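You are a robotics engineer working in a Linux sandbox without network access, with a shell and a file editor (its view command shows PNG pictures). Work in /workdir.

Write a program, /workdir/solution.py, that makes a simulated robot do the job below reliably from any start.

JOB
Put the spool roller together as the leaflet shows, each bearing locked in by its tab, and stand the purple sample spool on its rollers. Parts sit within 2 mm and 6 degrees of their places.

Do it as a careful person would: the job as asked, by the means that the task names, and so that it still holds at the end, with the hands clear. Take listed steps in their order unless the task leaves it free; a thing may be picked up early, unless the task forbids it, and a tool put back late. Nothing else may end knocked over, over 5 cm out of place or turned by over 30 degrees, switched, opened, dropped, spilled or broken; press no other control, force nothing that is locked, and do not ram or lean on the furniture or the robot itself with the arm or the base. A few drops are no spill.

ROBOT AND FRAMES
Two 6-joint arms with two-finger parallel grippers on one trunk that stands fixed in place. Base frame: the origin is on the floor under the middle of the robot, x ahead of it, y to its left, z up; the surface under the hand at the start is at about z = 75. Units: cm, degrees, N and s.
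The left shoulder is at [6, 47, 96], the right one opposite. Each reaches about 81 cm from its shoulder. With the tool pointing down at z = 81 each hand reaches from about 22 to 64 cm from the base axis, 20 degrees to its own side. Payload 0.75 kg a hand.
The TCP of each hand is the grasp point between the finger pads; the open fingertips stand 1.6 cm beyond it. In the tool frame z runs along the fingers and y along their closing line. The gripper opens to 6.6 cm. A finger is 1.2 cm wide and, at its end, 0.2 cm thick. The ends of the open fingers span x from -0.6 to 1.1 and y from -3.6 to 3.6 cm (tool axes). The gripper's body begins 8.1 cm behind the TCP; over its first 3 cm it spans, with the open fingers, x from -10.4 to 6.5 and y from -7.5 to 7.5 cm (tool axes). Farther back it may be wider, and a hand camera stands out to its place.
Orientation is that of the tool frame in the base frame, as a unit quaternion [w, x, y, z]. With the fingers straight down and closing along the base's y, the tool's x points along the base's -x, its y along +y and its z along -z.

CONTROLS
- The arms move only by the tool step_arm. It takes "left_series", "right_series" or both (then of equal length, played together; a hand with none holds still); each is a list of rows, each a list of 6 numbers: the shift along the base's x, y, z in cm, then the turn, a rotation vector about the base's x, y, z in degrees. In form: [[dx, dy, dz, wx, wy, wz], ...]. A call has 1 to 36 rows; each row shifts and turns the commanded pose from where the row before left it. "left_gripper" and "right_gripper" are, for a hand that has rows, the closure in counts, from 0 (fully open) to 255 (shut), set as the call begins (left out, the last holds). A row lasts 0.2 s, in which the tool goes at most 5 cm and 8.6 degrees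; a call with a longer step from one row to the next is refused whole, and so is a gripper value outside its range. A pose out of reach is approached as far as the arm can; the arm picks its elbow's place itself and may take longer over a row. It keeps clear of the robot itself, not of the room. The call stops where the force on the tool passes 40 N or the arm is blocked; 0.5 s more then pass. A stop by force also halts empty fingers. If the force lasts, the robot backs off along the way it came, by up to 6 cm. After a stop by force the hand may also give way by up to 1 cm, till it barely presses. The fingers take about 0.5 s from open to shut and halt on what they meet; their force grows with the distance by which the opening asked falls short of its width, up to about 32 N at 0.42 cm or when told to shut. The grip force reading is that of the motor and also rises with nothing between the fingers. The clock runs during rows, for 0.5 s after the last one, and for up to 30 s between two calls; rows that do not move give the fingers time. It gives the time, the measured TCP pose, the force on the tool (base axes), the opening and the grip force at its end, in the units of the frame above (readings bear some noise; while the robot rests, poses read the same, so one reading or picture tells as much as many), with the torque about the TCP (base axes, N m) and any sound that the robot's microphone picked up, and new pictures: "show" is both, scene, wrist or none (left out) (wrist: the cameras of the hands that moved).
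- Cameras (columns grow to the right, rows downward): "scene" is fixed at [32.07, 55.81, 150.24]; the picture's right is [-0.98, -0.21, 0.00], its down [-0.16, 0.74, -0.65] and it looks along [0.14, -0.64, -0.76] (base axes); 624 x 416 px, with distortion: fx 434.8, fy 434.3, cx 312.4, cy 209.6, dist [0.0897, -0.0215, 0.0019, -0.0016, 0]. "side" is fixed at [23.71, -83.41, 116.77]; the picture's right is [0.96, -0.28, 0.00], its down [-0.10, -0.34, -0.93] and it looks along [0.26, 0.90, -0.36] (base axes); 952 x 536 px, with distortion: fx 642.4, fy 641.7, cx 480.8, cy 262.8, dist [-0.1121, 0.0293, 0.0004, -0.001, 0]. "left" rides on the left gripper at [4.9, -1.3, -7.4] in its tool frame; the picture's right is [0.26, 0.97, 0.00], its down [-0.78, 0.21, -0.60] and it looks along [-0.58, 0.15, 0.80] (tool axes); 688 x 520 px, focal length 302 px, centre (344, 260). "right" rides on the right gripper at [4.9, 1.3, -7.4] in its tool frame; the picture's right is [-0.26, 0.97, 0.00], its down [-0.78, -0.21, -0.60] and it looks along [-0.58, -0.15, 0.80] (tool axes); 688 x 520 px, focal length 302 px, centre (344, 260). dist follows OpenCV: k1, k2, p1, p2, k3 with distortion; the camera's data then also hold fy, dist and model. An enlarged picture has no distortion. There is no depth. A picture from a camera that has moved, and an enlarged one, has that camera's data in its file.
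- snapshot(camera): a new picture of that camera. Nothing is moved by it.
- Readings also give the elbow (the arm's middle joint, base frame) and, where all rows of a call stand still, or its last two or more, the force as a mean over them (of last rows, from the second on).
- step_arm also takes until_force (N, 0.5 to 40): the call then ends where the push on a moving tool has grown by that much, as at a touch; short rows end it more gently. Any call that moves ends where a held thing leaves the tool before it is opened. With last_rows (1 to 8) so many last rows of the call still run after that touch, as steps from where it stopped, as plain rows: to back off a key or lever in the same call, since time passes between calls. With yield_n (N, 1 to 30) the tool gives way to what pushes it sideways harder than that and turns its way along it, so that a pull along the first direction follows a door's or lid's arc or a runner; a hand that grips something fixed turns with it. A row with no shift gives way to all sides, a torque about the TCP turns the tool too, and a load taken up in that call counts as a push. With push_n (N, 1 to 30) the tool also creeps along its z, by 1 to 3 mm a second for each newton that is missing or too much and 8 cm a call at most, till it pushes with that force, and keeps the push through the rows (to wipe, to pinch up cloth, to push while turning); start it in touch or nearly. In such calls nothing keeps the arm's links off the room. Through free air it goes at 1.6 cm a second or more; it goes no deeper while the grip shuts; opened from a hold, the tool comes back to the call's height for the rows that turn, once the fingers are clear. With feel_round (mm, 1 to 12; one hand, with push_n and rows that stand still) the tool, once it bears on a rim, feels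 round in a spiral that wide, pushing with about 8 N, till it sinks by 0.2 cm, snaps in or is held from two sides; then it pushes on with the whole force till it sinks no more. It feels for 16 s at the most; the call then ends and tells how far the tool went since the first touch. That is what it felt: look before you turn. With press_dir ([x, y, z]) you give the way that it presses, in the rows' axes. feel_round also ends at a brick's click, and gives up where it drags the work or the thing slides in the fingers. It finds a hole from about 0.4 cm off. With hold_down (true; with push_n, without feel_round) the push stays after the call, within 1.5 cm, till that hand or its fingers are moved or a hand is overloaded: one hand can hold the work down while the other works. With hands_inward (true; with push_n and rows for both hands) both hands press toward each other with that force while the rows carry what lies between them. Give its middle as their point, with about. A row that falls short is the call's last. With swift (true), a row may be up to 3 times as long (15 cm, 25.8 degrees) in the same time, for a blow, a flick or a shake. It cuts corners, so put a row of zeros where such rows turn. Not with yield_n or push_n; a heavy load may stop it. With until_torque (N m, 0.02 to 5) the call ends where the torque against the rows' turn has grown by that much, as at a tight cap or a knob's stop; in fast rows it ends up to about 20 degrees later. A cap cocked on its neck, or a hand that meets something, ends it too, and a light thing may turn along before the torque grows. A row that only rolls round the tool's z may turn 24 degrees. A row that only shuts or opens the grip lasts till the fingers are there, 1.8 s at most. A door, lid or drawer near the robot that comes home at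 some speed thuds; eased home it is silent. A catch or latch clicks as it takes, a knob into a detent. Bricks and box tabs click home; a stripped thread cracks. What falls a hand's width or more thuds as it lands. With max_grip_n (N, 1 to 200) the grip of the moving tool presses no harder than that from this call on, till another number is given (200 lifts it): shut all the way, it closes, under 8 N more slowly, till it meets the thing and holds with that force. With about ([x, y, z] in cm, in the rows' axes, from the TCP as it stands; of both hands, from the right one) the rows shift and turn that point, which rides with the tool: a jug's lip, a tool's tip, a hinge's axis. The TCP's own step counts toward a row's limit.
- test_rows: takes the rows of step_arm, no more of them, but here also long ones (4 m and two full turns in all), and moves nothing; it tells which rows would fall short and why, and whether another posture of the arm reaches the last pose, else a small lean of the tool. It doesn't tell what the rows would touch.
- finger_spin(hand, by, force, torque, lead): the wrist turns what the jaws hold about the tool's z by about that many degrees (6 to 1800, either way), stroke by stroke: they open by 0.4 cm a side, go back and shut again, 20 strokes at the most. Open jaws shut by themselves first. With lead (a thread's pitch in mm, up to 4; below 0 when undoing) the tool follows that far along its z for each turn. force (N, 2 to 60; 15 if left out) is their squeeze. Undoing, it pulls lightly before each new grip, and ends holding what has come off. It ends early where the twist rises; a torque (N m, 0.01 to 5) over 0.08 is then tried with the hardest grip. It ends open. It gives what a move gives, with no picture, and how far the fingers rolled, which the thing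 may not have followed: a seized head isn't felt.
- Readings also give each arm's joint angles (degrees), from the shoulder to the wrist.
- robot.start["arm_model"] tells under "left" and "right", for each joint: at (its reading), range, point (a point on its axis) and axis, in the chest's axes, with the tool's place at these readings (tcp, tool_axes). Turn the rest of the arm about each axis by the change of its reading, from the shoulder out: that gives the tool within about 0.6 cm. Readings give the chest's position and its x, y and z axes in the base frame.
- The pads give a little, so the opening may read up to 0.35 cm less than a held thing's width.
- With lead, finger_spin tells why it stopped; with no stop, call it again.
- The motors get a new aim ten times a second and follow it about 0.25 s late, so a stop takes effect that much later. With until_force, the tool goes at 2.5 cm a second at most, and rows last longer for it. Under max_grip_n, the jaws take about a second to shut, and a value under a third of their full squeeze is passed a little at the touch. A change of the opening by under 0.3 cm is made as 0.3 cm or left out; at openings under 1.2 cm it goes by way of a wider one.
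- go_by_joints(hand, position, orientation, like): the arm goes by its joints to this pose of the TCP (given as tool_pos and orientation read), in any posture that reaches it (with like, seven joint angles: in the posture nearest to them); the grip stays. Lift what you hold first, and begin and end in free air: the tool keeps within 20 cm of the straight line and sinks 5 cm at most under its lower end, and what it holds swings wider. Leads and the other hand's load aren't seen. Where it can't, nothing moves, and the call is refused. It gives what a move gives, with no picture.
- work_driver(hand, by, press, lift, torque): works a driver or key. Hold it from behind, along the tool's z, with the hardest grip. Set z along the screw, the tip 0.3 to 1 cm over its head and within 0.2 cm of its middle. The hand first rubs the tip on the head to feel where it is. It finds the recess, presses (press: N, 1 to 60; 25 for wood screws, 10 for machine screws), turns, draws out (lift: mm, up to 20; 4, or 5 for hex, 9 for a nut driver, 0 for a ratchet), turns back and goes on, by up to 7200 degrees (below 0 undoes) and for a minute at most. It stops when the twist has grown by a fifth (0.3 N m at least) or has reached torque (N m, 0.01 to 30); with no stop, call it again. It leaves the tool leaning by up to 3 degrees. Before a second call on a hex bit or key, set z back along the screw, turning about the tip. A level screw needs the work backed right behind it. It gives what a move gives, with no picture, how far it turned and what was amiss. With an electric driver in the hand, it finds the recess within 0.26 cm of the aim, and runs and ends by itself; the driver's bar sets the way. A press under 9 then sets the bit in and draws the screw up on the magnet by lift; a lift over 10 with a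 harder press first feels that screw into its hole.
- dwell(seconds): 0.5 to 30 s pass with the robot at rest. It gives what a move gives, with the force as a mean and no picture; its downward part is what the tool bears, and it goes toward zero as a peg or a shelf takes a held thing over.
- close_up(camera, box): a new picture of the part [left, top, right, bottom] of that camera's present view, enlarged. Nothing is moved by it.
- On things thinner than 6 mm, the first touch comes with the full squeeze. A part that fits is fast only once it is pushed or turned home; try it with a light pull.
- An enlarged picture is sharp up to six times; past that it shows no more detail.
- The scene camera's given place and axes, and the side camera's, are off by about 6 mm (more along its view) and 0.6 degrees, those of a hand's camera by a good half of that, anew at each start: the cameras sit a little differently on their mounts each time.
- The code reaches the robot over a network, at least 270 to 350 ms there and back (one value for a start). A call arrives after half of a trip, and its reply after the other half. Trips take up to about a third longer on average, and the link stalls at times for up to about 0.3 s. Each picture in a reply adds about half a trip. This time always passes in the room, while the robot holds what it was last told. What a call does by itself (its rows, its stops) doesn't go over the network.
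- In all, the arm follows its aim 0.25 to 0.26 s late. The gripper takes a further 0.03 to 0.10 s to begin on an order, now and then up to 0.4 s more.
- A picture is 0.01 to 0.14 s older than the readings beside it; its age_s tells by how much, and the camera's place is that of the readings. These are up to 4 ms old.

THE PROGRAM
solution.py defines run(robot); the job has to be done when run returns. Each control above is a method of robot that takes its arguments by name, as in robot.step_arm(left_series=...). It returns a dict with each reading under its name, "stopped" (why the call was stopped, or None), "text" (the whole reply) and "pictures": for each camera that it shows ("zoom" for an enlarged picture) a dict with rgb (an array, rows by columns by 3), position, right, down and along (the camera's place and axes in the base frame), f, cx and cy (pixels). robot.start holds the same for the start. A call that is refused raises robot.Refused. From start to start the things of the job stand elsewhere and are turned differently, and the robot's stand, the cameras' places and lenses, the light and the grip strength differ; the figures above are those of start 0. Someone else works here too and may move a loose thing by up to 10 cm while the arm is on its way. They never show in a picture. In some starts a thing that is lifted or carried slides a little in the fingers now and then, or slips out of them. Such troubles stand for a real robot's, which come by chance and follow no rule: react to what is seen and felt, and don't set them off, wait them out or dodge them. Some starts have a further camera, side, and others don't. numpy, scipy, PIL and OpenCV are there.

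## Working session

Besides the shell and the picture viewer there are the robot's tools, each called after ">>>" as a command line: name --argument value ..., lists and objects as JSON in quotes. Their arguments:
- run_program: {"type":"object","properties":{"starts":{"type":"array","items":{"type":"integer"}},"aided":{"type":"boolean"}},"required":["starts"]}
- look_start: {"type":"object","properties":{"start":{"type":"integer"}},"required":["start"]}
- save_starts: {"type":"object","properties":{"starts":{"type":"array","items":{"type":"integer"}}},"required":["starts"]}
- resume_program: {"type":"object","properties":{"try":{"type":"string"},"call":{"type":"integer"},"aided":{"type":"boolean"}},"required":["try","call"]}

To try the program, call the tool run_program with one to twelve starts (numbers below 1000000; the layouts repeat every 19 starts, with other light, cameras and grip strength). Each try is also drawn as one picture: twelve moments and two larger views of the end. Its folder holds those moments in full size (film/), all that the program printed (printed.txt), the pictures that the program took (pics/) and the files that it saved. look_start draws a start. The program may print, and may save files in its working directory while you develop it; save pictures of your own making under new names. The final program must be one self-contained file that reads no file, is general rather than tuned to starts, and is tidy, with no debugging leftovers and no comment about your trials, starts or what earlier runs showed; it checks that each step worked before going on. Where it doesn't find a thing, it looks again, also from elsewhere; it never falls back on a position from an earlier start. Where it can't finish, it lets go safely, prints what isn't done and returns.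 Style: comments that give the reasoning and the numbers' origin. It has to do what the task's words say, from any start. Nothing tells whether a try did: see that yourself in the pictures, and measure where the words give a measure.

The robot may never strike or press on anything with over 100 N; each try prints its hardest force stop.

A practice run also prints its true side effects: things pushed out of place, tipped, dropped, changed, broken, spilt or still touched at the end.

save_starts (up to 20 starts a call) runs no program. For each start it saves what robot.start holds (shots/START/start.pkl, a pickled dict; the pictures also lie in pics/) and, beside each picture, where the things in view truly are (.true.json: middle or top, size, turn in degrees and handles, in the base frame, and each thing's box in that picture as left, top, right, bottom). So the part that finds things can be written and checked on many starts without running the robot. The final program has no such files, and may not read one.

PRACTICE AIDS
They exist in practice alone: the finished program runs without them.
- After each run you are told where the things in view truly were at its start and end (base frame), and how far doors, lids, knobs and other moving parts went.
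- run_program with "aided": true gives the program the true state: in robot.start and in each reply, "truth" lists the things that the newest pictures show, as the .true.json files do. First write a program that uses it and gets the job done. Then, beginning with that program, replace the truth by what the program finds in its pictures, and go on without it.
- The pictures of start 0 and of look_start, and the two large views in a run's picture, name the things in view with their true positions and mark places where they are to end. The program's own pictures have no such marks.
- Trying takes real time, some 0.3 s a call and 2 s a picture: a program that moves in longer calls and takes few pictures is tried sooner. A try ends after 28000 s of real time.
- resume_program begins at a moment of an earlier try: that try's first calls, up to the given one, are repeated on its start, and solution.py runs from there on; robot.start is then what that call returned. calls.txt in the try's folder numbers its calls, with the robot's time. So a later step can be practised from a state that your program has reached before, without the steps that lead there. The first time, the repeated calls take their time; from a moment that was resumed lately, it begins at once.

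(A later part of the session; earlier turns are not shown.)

```bash
cd /workdir/dev; cat src/10_geo* src/20_shapes* src/30_arm*
```

```text
"""Put the spool roller together as the leaflet shows and stand the sample spool on it."""
import collections
import contextlib
import copy
import functools
import itertools
import math

import cv2
import numpy as np
from scipy.ndimage import gaussian_filter1d
from scipy.spatial import ConvexHull

X, Y, UP = np.eye(3)
RAD = math.pi / 180


def rot(vector):
    """The rotation matrix of a rotation vector in degrees."""
    return cv2.Rodrigues(np.asarray(vector, float) * RAD)[0]


def rotvec(R):
    return cv2.Rodrigues(np.ascontiguousarray(R))[0].ravel() / RAD


def pose(turn=(0, 0, 0), at=(0, 0, 0)):
    """A 4 x 4 pose from a rotation (matrix or vector) and a place."""
    T = np.eye(4)
    T[:3, :3] = turn if np.ndim(turn) == 2 else rot(turn)
    T[:3, 3] = at
    return T


def inv(T):
    return pose(T[:3, :3].T, -T[:3, :3].T @ T[:3, 3])


def carry(T, points):
    return np.asarray(points) @ T[:3, :3].T + T[:3, 3]


def nudge(T, step):
    """T shifted by step[:3] and turned in place by step[3:], both along the outer axes."""
    return pose(rot(step[3:]) @ T[:3, :3], T[:3, 3] + step[:3])


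def shifted(T, by):
    return pose(T[:3, :3], T[:3, 3] + by)


def back_off(T, by):
    return T @ pose(at=(0, 0, -by))


def about(pivot, turn, by=(0, 0, 0)):
    """The motion that turns about a point and then shifts."""
    return pose(turn, np.add(pivot, by)) @ pose(at=np.negative(pivot))


def heading(T):
    return math.atan2(T[1, 0], T[0, 0]) / RAD


def level(T, z):
    """T set upright at that height."""
    return pose((0, 0, heading(T)), (*T[:2, 3], z))


def apart(T, T0):
    """The nudge that takes T0 to T."""
    return np.concatenate([T[:3, 3] - T0[:3, 3], rotvec(T[:3, :3] @ T0[:3, :3].T)])


def unit(v):
    return v / (np.linalg.norm(v, axis=-1, keepdims=True) + 1e-12)


def norm(v):
    return float(np.linalg.norm(v))


def angle(a, b):
    return math.acos(np.clip(unit(a) @ unit(b), -1, 1)) / RAD


def spread(sigmas, T=None, pivot=None):
    """The covariance of a nudge of T, from deviations along and about the axes of pivot."""
    cov = np.diag(np.square(sigmas, dtype=float))
    if T is None:
        return cov
    pivot = T if pivot is None else pivot
    A = np.kron(np.eye(2), pivot[:3, :3])
    A[:3, 3:] = np.cross(pivot[:3, :3].T, T[:3, 3] - pivot[:3, 3]).T * RAD
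    return A @ cov @ A.T


def blurred(info, cov):
    """What is left of an information matrix once an error of covariance cov is added."""
    return info - info @ np.linalg.solve(info + np.linalg.inv(cov), info)


def fuse(expected, cov, seen, info):
    """Weigh a pose seen against one expected; gives the result and their misfit in deviations."""
    miss = apart(seen, expected)
    step = np.linalg.solve(np.linalg.inv(cov) + info, info @ miss)
    return nudge(expected, step), math.sqrt(max(0.0, miss @ blurred(info, cov) @ miss))


AXES = {'x': (1, 2, 0), 'y': (2, 0, 1), 'z': (0, 1, 2)}


def lift(axis, flat, height):
    """Points in space from points in the plane across an axis."""
    points = np.zeros((len(flat), 3))
    a, b, c = AXES[axis]
    points[:, a], points[:, b], points[:, c] = flat[:, 0], flat[:, 1], height
    return points


def polygon(centre, radius, corners):
    turn = (np.arange(corners) + 0.5) * 2 * np.pi / corners
    return np.c_[np.cos(turn), np.sin(turn)] * radius + centre


def hull(points):
    """The planes (normal, distance) of the convex body round these points."""
    return np.unique(np.round(ConvexHull(points).equations * [1, 1, 1, -1], 6) + 0.0, axis=0)


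def drum(axis, centre, radius, start, end):
    flat = polygon(centre, radius, 48 if radius > 3 else 24)
    return hull(np.vstack([lift(axis, flat, start), lift(axis, flat, end)]))


class Shape:
    """A body of convex pieces, each less an optional convex cut, with points along its edges."""

    face = None

    def __init__(self, spacing):
        self.spacing = spacing
        self.pieces, self.drums, self.lines = [], [], []

    def line(self, a, b, drawn=False):
        a, b = np.array(a, float), np.array(b, float)
        n = max(1, round(norm(b - a) / self.spacing))
        self.lines.append((a + np.outer((np.arange(n) + 0.5) / n, b - a),
                           np.tile(unit(b - a), (n, 1)), np.full(n, drawn)))

    def circle(self, axis, centre, radius, height, drawn=False):
        rim = polygon(0, 1, max(12, round(2 * np.pi * radius / self.spacing)))
        self.lines.append((lift(axis, rim * radius + centre, height),
                           lift(axis, rim[:, ::-1] * [-1, 1], 0), np.full(len(rim), drawn)))

    def loft(self, bottom, top, cut=None, edges=True):
        self.pieces.append((hull(np.vstack([bottom, top])), cut))
        for i in range(len(top) if edges else 0):
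            self.line(bottom[i - 1], bottom[i])
            self.line(top[i - 1], top[i])
            self.line(bottom[i], top[i])

    def prism(self, axis, corners, start, end, **options):
        corners = np.array(corners, float)
        self.loft(lift(axis, corners, start), lift(axis, corners, end), **options)

    def box(self, x0, x1, y0, y1, z0, z1, **options):
        self.prism('z', [(x0, y0), (x1, y0), (x1, y1), (x0, y1)], z0, z1, **options)

    def cylinder(self, axis, centre, radius, start, end, cut=None, rims=True):
        self.pieces.append((drum(axis, centre, radius, start, end), cut))
        for height in (start, end) if rims else ():
            self.circle(axis, centre, radius, height)
        n = max(2, round(abs(end - start) / self.spacing))
        self.drums.append((axis, np.array(centre, float), radius,
                           start + (np.arange(n) + 0.5) / n * (end - start)))

    def done(self):
        """Keep the points on real edges: a small ring round those is not half full, nor all."""
        points, tangents, drawn = map(np.concatenate, zip(*self.lines))
        a = unit(np.cross(tangents, np.eye(3)[np.abs(tangents).argmin(1)]))
        ring = polygon(0, 1, 16)
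        ring = a[:, None] * ring[:, :1] + np.cross(tangents, a)[:, None] * ring[:, 1:]
        solid = self.distance(points[:, None] + 0.03 * ring) < 1e-6
        count = solid.sum(1)
        keep = drawn | ((count > 0) & (count <= 6)) | ((count >= 10) & (count <= 14))
        first = np.unique(np.round(points / 0.02).astype(int), axis=0, return_index=True)[1]
        keep &= np.isin(np.arange(len(points)), first)
        self.points, self.tangents = points[keep], tangents[keep]
        self.outward = unit((ring * ~solid[..., None]).sum(1)[keep])
        self.skin = np.vstack([self.points] + [
            lift(axis, polygon(centre, radius, 12), height)
            for axis, centre, radius, heights in self.drums for height in heights[::4]])
        self.low, self.high = self.skin.min(0), self.skin.max(0)
        self.centre = (self.low + self.high) / 2
        self.radius = np.linalg.norm(self.skin - self.centre, axis=1).max()
        return self

    def distance(self, points):
        """How far points lie outside the body; too little off corners, which errs safe."""
        nearest = np.full(points.shape[:-1], np.inf)
        for planes, cut in self.pieces:
            d = (points @ planes[:, :3].T - planes[:, 3]).max(-1)
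            if cut is not None:
                d = np.maximum(d, -(points @ cut[:, :3].T - cut[:, 3]).max(-1))
            nearest = np.minimum(nearest, d)
        return nearest

    def nearest(self, points, far):
        """The least distance of these points, if it is under far."""
        near = points[((points > self.low - far) & (points < self.high + far)).all(1)]
        return min(far, self.distance(near).min()) if len(near) else far

    def edges(self, eye):
        """Points, tangents and outward ways of all edges, with the round sides seen from eye."""
        found = [(self.points, self.tangents, self.outward)]
        for axis, centre, radius, heights in self.drums:
            x, y = eye[list(AXES[axis][:2])] - centre
            for side in (-1, 1):
                turn = math.atan2(y, x) + side * math.acos(radius / max(radius, math.hypot(x, y)))
                way = np.tile([math.cos(turn), math.sin(turn)], (len(heights), 1))
                found.append((lift(axis, centre + radius * way, heights),
                              lift(axis, 0 * way, 1), lift(axis, 0.1 * way, 0)))
        return map(np.concatenate, zip(*found))

    def hides(self, eye, points):
        """Which of the sight lines from eye to points pass through the body."""
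        rays = (points - eye).astype(np.float32)
        along = np.clip(rays @ (self.centre - eye) / (rays * rays).sum(1), 0, 1)
        near = np.linalg.norm(eye + along[:, None] * rays - self.centre, axis=1) < self.radius + 0.3
        hidden = np.zeros(len(points), bool)

        def span(planes, rays):
            slope = planes[:, :3].astype(np.float32) @ rays.T + np.float32(1e-12)
            t = (planes[:, 3] - planes[:, :3] @ eye).astype(np.float32)[:, None] / slope
            return np.where(slope < 0, t, 0).max(0), np.where(slope > 0, t, 1).min(0).clip(max=1)

        for planes, cut in self.pieces:
            left = np.flatnonzero(near & ~hidden)
            if not len(left):
                break
            enter, leave = span(planes, rays[left])
            hit = enter < leave
            if cut is not None and hit.any():
                cut_enter, cut_leave = span(cut, rays[left[hit]])
                hit[hit] = (cut_enter > enter[hit]) | (cut_leave < leave[hit])
            hidden[left[hit]] = True
        return hidden


class Group:
    """Several (shape, pose) as one rigid shape, to be fitted to a picture together."""

    face = None

    def __init__(self, members):
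        self.members = members
        skin = np.vstack([carry(T, shape.skin) for shape, T in members])
        self.centre = (skin.min(0) + skin.max(0)) / 2
        self.radius = np.linalg.norm(skin - self.centre, axis=1).max()

    def edges(self, eye):
        found = []
        for shape, T in self.members:
            points, tangents, outward = shape.edges(carry(inv(T), eye))
            found.append((carry(T, points), tangents @ T[:3, :3].T, outward @ T[:3, :3].T))
        return map(np.concatenate, zip(*found))

    def hides(self, eye, points):
        return np.any([shape.hides(carry(inv(T), eye), carry(inv(T), points)) for shape, T in self.members], axis=0)


def clearance(bodies, others, far=1.0):
    """The least gap between two lists of (shape, pose) and to the table, if it is under far."""
    for shape, T in bodies:
        middle = carry(T, shape.centre)
        if middle[2] - shape.radius < TABLE + far:
            far = min(far, (shape.skin @ T[2, :3]).min() + T[2, 3] - TABLE)
        for other, U in others:
            if far > 0 and norm(carry(U, other.centre) - middle) < shape.radius + other.radius + far:
                between = inv(U) @ T
                far = other.nearest(carry(between, shape.skin), far)
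                far = shape.nearest(carry(inv(between), other.skin), far)
    return far


TABLE, TRAY_FLOOR = 75.0, 75.4
SEAT_X, SEAT_Z = 3.0, 3.4
SLOT_Y, SLOT_FLOOR, BASE_TOP = 3.65, 0.4, 1.3
HOLE_X = -5.64


def frame_shape():
    """Origin under the middle of the plate; x along it, y toward the housings, z up."""
    s = Shape(0.25)
    t = 0.567
    s.box(-5.2, 5.2, -t, t, 0, 1.4)
    for m in (-1, 1):
        c, seat = m * SEAT_X, (SEAT_Z, m * SEAT_X)
        pocket = drum('y', seat, 1.12, t - 0.72, 3)
        for k, end in ((m, m * 5.2), (-m, 0)):
            s.prism('y', [(1.4, end), (5, end), (5, c + k * 0.587), (4.8, c + k * 0.417),
                          (1.4, c + k * 0.417)], -t, t, cut=pocket)
            s.box(c + k * 1.525, c + k * 1.9, t, 1.189, 2.8, 4.98)
            s.box(c + k * 1.213, c + k * 1.525, 0.93, 1.189, 2.8, 4.98)
            s.line((c + k * 0.934, t, 2.8), (c + k * 0.934, 1.937, 2.8))
        s.box(c - 0.417, c + 0.417, -t, t, 1.4, 2.98, cut=pocket)
        s.box(c - 1.9, c + 1.9, t, 1.937, 1.9, 2.8, cut=drum('y', seat, 1.11, t - 0.01, 3))
        for radius, y in ((1.12, t), (1.12, t - 0.72), (1.11, 1.937)):
            s.circle('y', seat, radius, y)
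    return s.done()


def tab_shape():
    """Origin under the middle of the blade; x along its width, z up to the rounded head."""
    s = Shape(0.15)
    s.prism('x', [(-0.1, 0), (0.1, 0), (0.15, 0.13), (0.15, 2.4), (-0.15, 2.4), (-0.15, 0.13)], -1.5, 1.5)
    r = 0.1
    low, high = np.array([-1.1, -0.6, 2.4]) + r, np.array([1.1, 0.6, 3.6]) - r
    for axis, (a, b, c) in AXES.items():
        grown = np.eye(3)[c] * r
        s.box(*np.c_[low - grown, high + grown].ravel(), edges=False)
        for centre in itertools.product((low[a], high[a]), (low[b], high[b])):
            s.cylinder(axis, centre, r, low[c], high[c], rims=False)
    return s.done()


def bearing_shape():
    """A 608 bearing about the y axis, with the rims of its red seal."""
    s = Shape(0.15)
    s.face = Y
    s.cylinder('y', (0, 0), 1.1, -0.35, 0.35, cut=drum('y', (0, 0), 0.4, -1, 1))
    for y, radius in itertools.product((-0.35, 0.35), (0.4, 0.6, 0.925)):
        s.circle('y', (0, 0), radius, y, drawn=True)
    return s.done()


def roller_shape():
    """Body, flanges and stubs about the y axis."""
    s = Shape(0.2)
    s.cylinder('y', (0, 0), 0.9, -2.7, 2.7)
    for m in (-1, 1):
        s.cylinder('y', (0, 0), 1.3, m * 2.7, m * 3.0)
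        s.cylinder('y', (0, 0), 0.39, m * 3.0, m * 4.15)
    return s.done()


def guide_shape():
    """Origin under the post; the ring's axis lies along x."""
    s = Shape(0.15)
    s.box(-0.5, 0.5, -0.6, 0.6, 0, 2.9)
    s.cylinder('x', (0, 3.6), 1.0, -0.5, 0.5, cut=drum('x', (0, 3.6), 0.45, -1, 1))
    for x in (-0.5, 0.5):
        s.circle('x', (0, 3.6), 0.45, x)
    return s.done()


def base_shape():
    """Origin under the middle; the slots run along x, and the square hole lies at -x."""
    s = Shape(0.3)
    s.box(-6.6, 6.6, -6.5, 6.5, 0, SLOT_FLOOR, edges=False)
    for m in (-1, 1):
        for y0, y1 in ((0.62, 3.03), (4.27, 6.5)):
            s.box(-6.6, 6.6, m * y0, m * y1, 0, BASE_TOP, edges=False)
        for k in (-1, 1):
            s.box(k * 5.24, k * 6.6, m * 3.03, m * 4.27, 0, BASE_TOP, edges=False)
            s.line((k * 5.24, m * 3.03, BASE_TOP), (k * 5.24, m * 4.27, BASE_TOP))
            s.line((-5.24, m * (SLOT_Y + k * 0.62), BASE_TOP), (5.24, m * (SLOT_Y + k * 0.62), BASE_TOP))
        s.box(m * 6.6, HOLE_X + m * 0.52, -0.62, 0.62, 0, BASE_TOP, edges=False)
        s.line((HOLE_X - 0.52, m * 0.62, BASE_TOP), (HOLE_X + 0.52, m * 0.62, BASE_TOP))
        s.line((HOLE_X + m * 0.52, -0.62, BASE_TOP), (HOLE_X + m * 0.52, 0.62, BASE_TOP))
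        for z in (0, BASE_TOP):
            s.line((m * 6.6, -5.9, z), (m * 6.6, 5.9, z), drawn=True)
            s.line((-6, m * 6.5, z), (6, m * 6.5, z), drawn=True)
    return s.done()


def spool_shape():
    """Flanges and wound filament about the y axis."""
    s = Shape(0.5)
    hub = drum('y', (0, 0), 2.7, -4, 4)
    s.cylinder('y', (0, 0), 5.7, -2.21, 2.21, cut=hub)
    for m in (-1, 1):
        s.cylinder('y', (0, 0), 6.6, m * 2.21, m * 2.5, cut=hub)
        s.circle('y', (0, 0), 2.7, m * 2.5)
    return s.done()


def rails_shape(inner, outer, half_length, height):
    """Two low rails along y, on which a round part lies."""
    s = Shape(0.25)
    for m in (-1, 1):
        s.box(m * inner, m * outer, -half_length, half_length, 0, height)
    return s.done()


def holder_shape(half_x, half_y, wall, height):
    """A low wall round the place of a part on a tray."""
    s = Shape(0.25)
    for m in (-1, 1):
        s.box(-half_x - wall, half_x + wall, m * half_y, m * (half_y + wall), 0, height)
        s.box(m * half_x, m * (half_x + wall), -half_y, half_y, 0, height)
    return s.done()


# Cross-sections of a finger in the tool's axes, from the tip back: z, x from and to, y from and to.
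# Its inner face leans, so the tip touches first.
FINGER = [(1.6, -0.145, 0.85, 0, 0.155), (-2.5, -1.65, 1.64, 0.4, 2.0),
          (-3.6, -2.6, 2.6, 0.5, 3.1), (-8.1, -2.7, 2.7, 0.9, 3.6)]


def finger_sections(side, gap=0.0):
    return [np.array([(x1, y0, z), (x0, y0, z), (x0, y1, z), (x1, y1, z)]) * [1, side, 1] + [0, side * gap / 2, 0]
            for z, x0, x1, y0, y1 in FINGER]


def finger_shape(side):
    s = Shape(0.2)
    sections = finger_sections(side)
    s.loft(*sections[:2])
    s.spacing = 1.0
    s.loft(np.vstack(sections[1:3]), sections[3], edges=False)
    for i, k in itertools.product(range(4), (2, 3)):
        s.line(sections[k][i], sections[k][i - 1], drawn=True)
        s.line(sections[k][i], sections[k - 1][i], drawn=True)
    return s.done()


def fingertips_shape(gap):
    """The ends of both fingers, whose straight edges show where the camera sits."""
    s = Shape(0.15)
    for side in (-1, 1):
        tip, middle = finger_sections(side, gap)[:2]
        s.loft(tip, middle, edges=False)
        for i in range(4):
            s.line(tip[i - 1], tip[i], drawn=True)
            s.line(tip[i], tip[i] + 0.7 * (middle[i] - tip[i]), drawn=True)
    return s.done()


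def palm_shape():
    """The gripper's body, its camera and the wrist."""
    s = Shape(0.8)
    s.box(-2.4, 2.4, -7.6, 7.6, -10.4, -7.7)
    s.box(2.4, 6.6, -2.5, 2.5, -9.9, -7.1)
    s.box(-10.8, 3, -2.7, 2.7, -14.4, -9.9)
    s.box(-4, 4, -4, 4, -24, -14.4)
    return s.done()


def block(*bounds):
    s = Shape(2.0)
    s.box(*bounds)
    return s.done()


def tray_shape():
    s = holder_shape(9.5, 16.0, 0.5, 0.9)
    s.box(-10, 10, -16.5, 16.5, -0.4, 0, edges=False)
    return s


FINGERS = {side: finger_shape(side) for side in (-1, 1)}
PALM = palm_shape()
FOREARM_BODY = block(-3, 3, -3, 3, 0, 30)
TRUNK = block(0, 17.5, -60, 60, 70, 84.5)
CLUTTER = block(20, 24, -60, 60, TABLE, 100)



UPPER_ARM, FOREARM, HAND = 30.594, 30.0, 20.0
ELBOW_BEND = 11.31
DOWN = np.diag([-1.0, 1.0, -1.0])
OPEN, PAD_X = 6.6, 0.35
PAD = np.array([PAD_X, 0, 1.2])
VIEW, FOCAL = np.array([688, 520]), 302.3
STIFFNESS = np.array([43, 265, 227, 78, 37, 10.4]) * 100 * RAD
DEAD_BAND = np.array([0.2, 0.72, 0.43, 0.1, 0.1, 0.3])
WEIGHT = np.array([[0, 0, 0, 0], [1.0, 0.46, 0.09, 0], [0, 0.62, 0, 0], [0, 0, 0.63, 0], [0, 0, 0.52, 0], [0, 0, 0, -0.23]])


class Stopped(Exception):
    """A move ended early."""


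def play(orders, gap=None):
    """Send joint aims, a row each, to one arm or to both: orders is {arm: aims}."""
    rows = {arm: arm.rows(aims) for arm, aims in orders.items()}
    grips = {} if gap is None else {arm.name + '_gripper': round(255 * (1 - min(gap, OPEN) / OPEN)) for arm in orders}
    first = next(iter(orders))
    for i in range(0, len(rows[first]), 36):
        reply = first.robot.step_arm(**{arm.name + '_series': rows[arm][i:i + 36] for arm in orders}, **grips)
        for arm, aims in orders.items():
            arm.read(reply)
            arm.aim = aims[:i + 36][-1]
        if reply['stopped']:
            for arm in orders:
                arm.take_aim()
            raise Stopped(reply['stopped'])
        # Friction alone shows as up to 15 N, and no step here needs more than 10 N besides.
        if max(norm(arm.force) for arm in orders) > 28:
            raise Stopped('the hand presses on something')


class Arm:
    """One arm, moved in true poses: its readings are corrected by what its camera has seen."""

    def __init__(self, robot, name):
        self.robot, self.name = robot, name
        self.side = 1 if name == 'left' else -1
        self.shoulder = np.array([6.0, 47.0 * self.side, 96.0])
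        self.signs = np.array([-self.side, 1, 1, -self.side, 1, -self.side])
        self.read(robot.start)
        self.aim, self.way = self.q.copy(), np.zeros(6)
        self.sag, self.empty_sag = np.zeros(6), np.zeros(6)
        self.held, self.hold, self.grasp = None, None, None
        self.drawn_mount = inv(self.read_pose) @ camera_pose(robot.start['pictures'][name])
        self.set_errors(np.zeros(18))

    def set_errors(self, errors):
        """Offsets of the six joints, of the arm's foot (a nudge) and of the camera on its mount."""
        self.errors = errors
        self.foot = nudge(pose(at=self.shoulder), errors[6:12]) @ pose(at=-self.shoulder)
        self.mount = nudge(self.drawn_mount, errors[12:])

    def links(self, q):
        """The tool's pose by the drawing, with each joint's axis and a point on it."""
        a = q * self.signs
        turned = rot((0, 0, a[0]))
        forearm = turned @ rot((0, a[1] + a[2], 0))
        rolled = forearm @ rot((0, 0, a[3]))
        R = rolled @ rot((0, a[4], 0)) @ rot((0, 0, a[5]))
        elbow = self.shoulder + UPPER_ARM * (turned @ rot((0, a[1] + ELBOW_BEND, 0)))[:, 2]
        wrist = elbow + FOREARM * forearm[:, 2]
        axes = np.array([UP, turned[:, 1], turned[:, 1], forearm[:, 2], rolled[:, 1], R[:, 2]])
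        points = np.array([self.shoulder, self.shoulder, elbow, wrist, wrist, wrist])
        return pose(R, wrist + HAND * R[:, 2]), axes * self.signs[:, None], points

    def solve(self, T, least_bend=0.0):
        """The joint angles (elbow up) of a pose by the drawing; the arm stretches out if too far."""
        x, y, z = T[:3, 3] - HAND * T[:3, 2] - self.shoulder
        cos = (x * x + y * y + z * z - UPPER_ARM ** 2 - FOREARM ** 2) / (2 * UPPER_ARM * FOREARM)
        bend = max(least_bend * RAD, math.acos(min(1.0, max(-1.0, cos))))
        heading = math.atan2(y, x)
        rise = math.atan2(math.hypot(x, y), z) - math.atan2(
            FOREARM * math.sin(bend), UPPER_ARM + FOREARM * math.cos(bend))
        M = (rot((0, 0, heading / RAD)) @ rot((0, (rise + bend) / RAD, 0))).T @ T[:3, :3]
        q = np.array([heading, rise, bend, math.atan2(M[1, 2], M[0, 2]),
                      math.acos(min(1.0, max(-1.0, M[2, 2]))), math.atan2(M[2, 1], -M[2, 0])])
        return q / RAD * self.signs + [0, -ELBOW_BEND, ELBOW_BEND, 0, 0, 0]

    def tool_at(self, q):
        return self.foot @ self.links(q + self.errors[:6])[0]

    def joints_for(self, T):
        return self.solve(inv(self.foot) @ T, 18) - self.errors[:6]

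    def room(self, T):
        """By how many degrees the joints keep inside their working ranges at this pose."""
        q = self.joints_for(T)
        stretch = norm(T[:3, 3] - HAND * T[:3, 2] - carry(self.foot, self.shoulder))
        return min(np.min(q - [-60, -60, 0, -110, 18, -168]), np.min([130, 67, 160, 110, 121, 168] - q),
                   6 * (59.8 - stretch))

    @property
    def tool(self):
        return self.tool_at(self.q)

    def read(self, reply):
        w, *v = reply[self.name + '_orientation']
        turn = unit(np.array(v)) * 2 * math.atan2(norm(v), w) / RAD
        self.read_pose = pose(turn, reply[self.name + '_tool_pos'])
        self.q = self.solve(self.read_pose)
        self.gap = reply[self.name + '_finger_gap']
        self.force = np.array(reply[self.name + '_contact_force'])
        self.reply = reply

    def rows(self, aims):
        poses = [self.links(q)[0] for q in [self.aim, *aims]]
        return [apart(b, a).tolist() for a, b in zip(poses, poses[1:])]

    def take_aim(self):
        """Give the arm its own pose as its aim, so that the aim is known again."""
        self.aim, self.way = self.q.copy(), np.zeros(6)
        with contextlib.suppress(self.robot.Refused):
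            self.read(self.robot.go_by_joints(hand=self.name, position=list(self.reply[self.name + '_tool_pos']),
                                              orientation=list(self.reply[self.name + '_orientation'])))

    def droop(self, q):
        """How far the aims must lead the joints to carry the arm's weight."""
        T, axes, points = self.links(q)
        levers = np.array([unit(points[2] - points[1]), unit(points[3] - points[2]), T[:3, 2], T[:3, 0]])
        return self.sag + (axes * (WEIGHT @ np.cross(levers, UP))).sum(1)

    def take_up_slack(self, way, aim):
        """The aim, moved across each joint's dead band to the side that the joint is to go."""
        before, self.way = self.way, np.clip(way, -1, 1)
        return aim + DEAD_BAND * (self.way - before)

    def pressing(self, T, force, rows=3):
        """Aims that lead to T and beyond it by as much as makes the soft joints push with that force."""
        q = self.joints_for(T)
        _, axes, points = self.links(q)
        bend = np.cross(axes, carry(T, PAD) - points) @ force / STIFFNESS
        start = self.take_up_slack((q - self.q) / 0.1 + bend / DEAD_BAND, self.aim)
        goal = q + self.droop(q) + bend + DEAD_BAND * self.way
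        return [start + (goal - start) * i / rows for i in range(rows + 1)]

    def press(self, force):
        play({self: self.pressing(self.tool, force)})

    def follow(self, path, speed=2.5, rest=2, learn=0.25, gap=None):
        """Move through joint angles in free air, at most speed cm a row, and learn the sag."""
        aims, before, last = [], self.q, self.aim
        for q in path:
            ready = self.take_up_slack((q - before) / 0.1, last)
            if not aims and speed <= 1.5:
                # Else the joints would set off one by one, and the hand stray by up to 4 mm.
                aims, last = [ready], ready
            goal = q + self.droop(q) + DEAD_BAND * self.way
            step = apart(self.links(goal)[0], self.links(last)[0])
            n = math.ceil(max(norm(step[:3]) / speed, np.abs(goal - last).max() / (2.4 * speed),
                              norm(step[3:]) / 6.5, 1e-6))
            aims += [last + (goal - last) * (i + 1) / n for i in range(n)]
            start, before, last = before, q, goal
        play({self: aims + [last] * rest}, gap)
        slack = self.aim - self.q - self.droop(self.q)
        if learn and np.abs(slack).max() > 4:
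            self.take_aim()
            raise Stopped(f'the {self.name} arm is held back')
        moved = np.abs(self.q - start) > 0.12
        expected = np.where(moved, DEAD_BAND * np.sign(self.q - start), np.clip(slack, -DEAD_BAND, DEAD_BAND))
        self.sag += (slack - expected) * learn

    def line(self, T, start=None):
        """Joint angles along the straight way to T."""
        start = self.tool if start is None else start
        step = apart(T, start)
        n = math.ceil(max(norm(step[:3]) / 2.0, norm(step[3:]) / 5, 1e-6))
        return [self.joints_for(nudge(start, step * (i + 1) / n)) for i in range(n)]

    def move(self, T, **options):
        self.follow(self.line(T), **options)

    def glide(self, *poses, speed=0.25):
        """Move slowly through these poses, on a way where the tool may touch something."""
        path = [q for a, b in zip((self.tool, *poses), poses) for q in self.line(b, a)]
        self.follow(path, speed, rest=1, learn=0)

    def settle(self, T, point=PAD):
        """Correct until a point of the tool is where it would be at T; the joints scatter by 1 mm."""
        for _ in range(3):
            if norm((carry(self.tool, point) - carry(T, point)) * [1, 1, 0.6]) < 0.1:
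                break
            self.follow([self.joints_for(T)], rest=1)

    def grip(self, gap):
        play({self: [self.aim] * 4}, gap)

    def take_up(self, thing, grasp, hold):
        """Note that the hand has a thing, at the pose hold in the tool's axes."""
        self.held, self.grasp, self.hold, self.empty_sag = thing, grasp, hold, self.sag.copy()

    def unload(self):
        """Forget the sag that came from the weight of the held thing; the small parts cause none to speak of."""
        if self.held.kind in (BASE, SPOOL):
            self.sag = self.empty_sag.copy()

    def put_off(self):
        """Note that the hand bears its thing no more."""
        self.unload()
        self.held.T, self.held = self.tool @ self.hold, None

    def fingers(self, T=None, gap=None):
        """The fingers as (shape, pose), with the tool at T."""
        T, gap = self.tool if T is None else T, self.gap if gap is None else gap
        return [(shape, T @ pose(at=(0, side * gap / 2, 0))) for side, shape in FINGERS.items()]

    def bulk(self, T):
        """The gripper's body and the forearm as (shape, pose), with the tool at T."""
        _, axes, points = self.links(self.joints_for(T) + self.errors[:6])
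        along = unit(points[3] - points[2])
        forearm = self.foot @ pose(np.array([np.cross(axes[2], along), axes[2], along]).T, points[2])
        return [(PALM, T), (FOREARM_BODY, forearm)]

    def load(self, T):
        return [(self.held.shape, T @ self.hold)] if self.held else []

    def body(self, T, gap):
        return self.fingers(T, gap) + self.bulk(T) + self.load(T)

    def sight(self, point, turn, tilt):
        """A way from point to the camera: tilt off the vertical, and turned inward from the way to the shoulder."""
        x, y, _ = self.shoulder - point
        return rot((0, 0, math.atan2(y, x) / RAD + self.side * turn)) @ rot((0, tilt, 0)) @ UP

    def picture(self, point=None, radius=None):
        """A picture of the whole view, or an enlarged one of that radius round a point."""
        if point is None:
            reply = self.robot.snapshot(camera=self.name)
        else:
            x, y, z = carry(inv(self.tool @ self.mount), point)
            z = max(z, 1.0)
            half = VIEW / 2 * np.clip(radius * FOCAL / z / (VIEW[1] / 2), 1 / 6, 1)
            middle = np.clip(VIEW / 2 + np.array([x, y]) * FOCAL / z, half, VIEW - half)
            reply = self.robot.close_up(camera=self.name, box=[round(v) for v in (*(middle - half), *(middle + half))])
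        raw, = reply['pictures'].values()
        # The arm creeps a little between calls; the camera's given place tells how far.
        self.q = self.solve(camera_pose(raw) @ inv(self.drawn_mount))
        return Picture(raw, self.tool @ self.mount, self.fingers() + self.load(self.tool))
```

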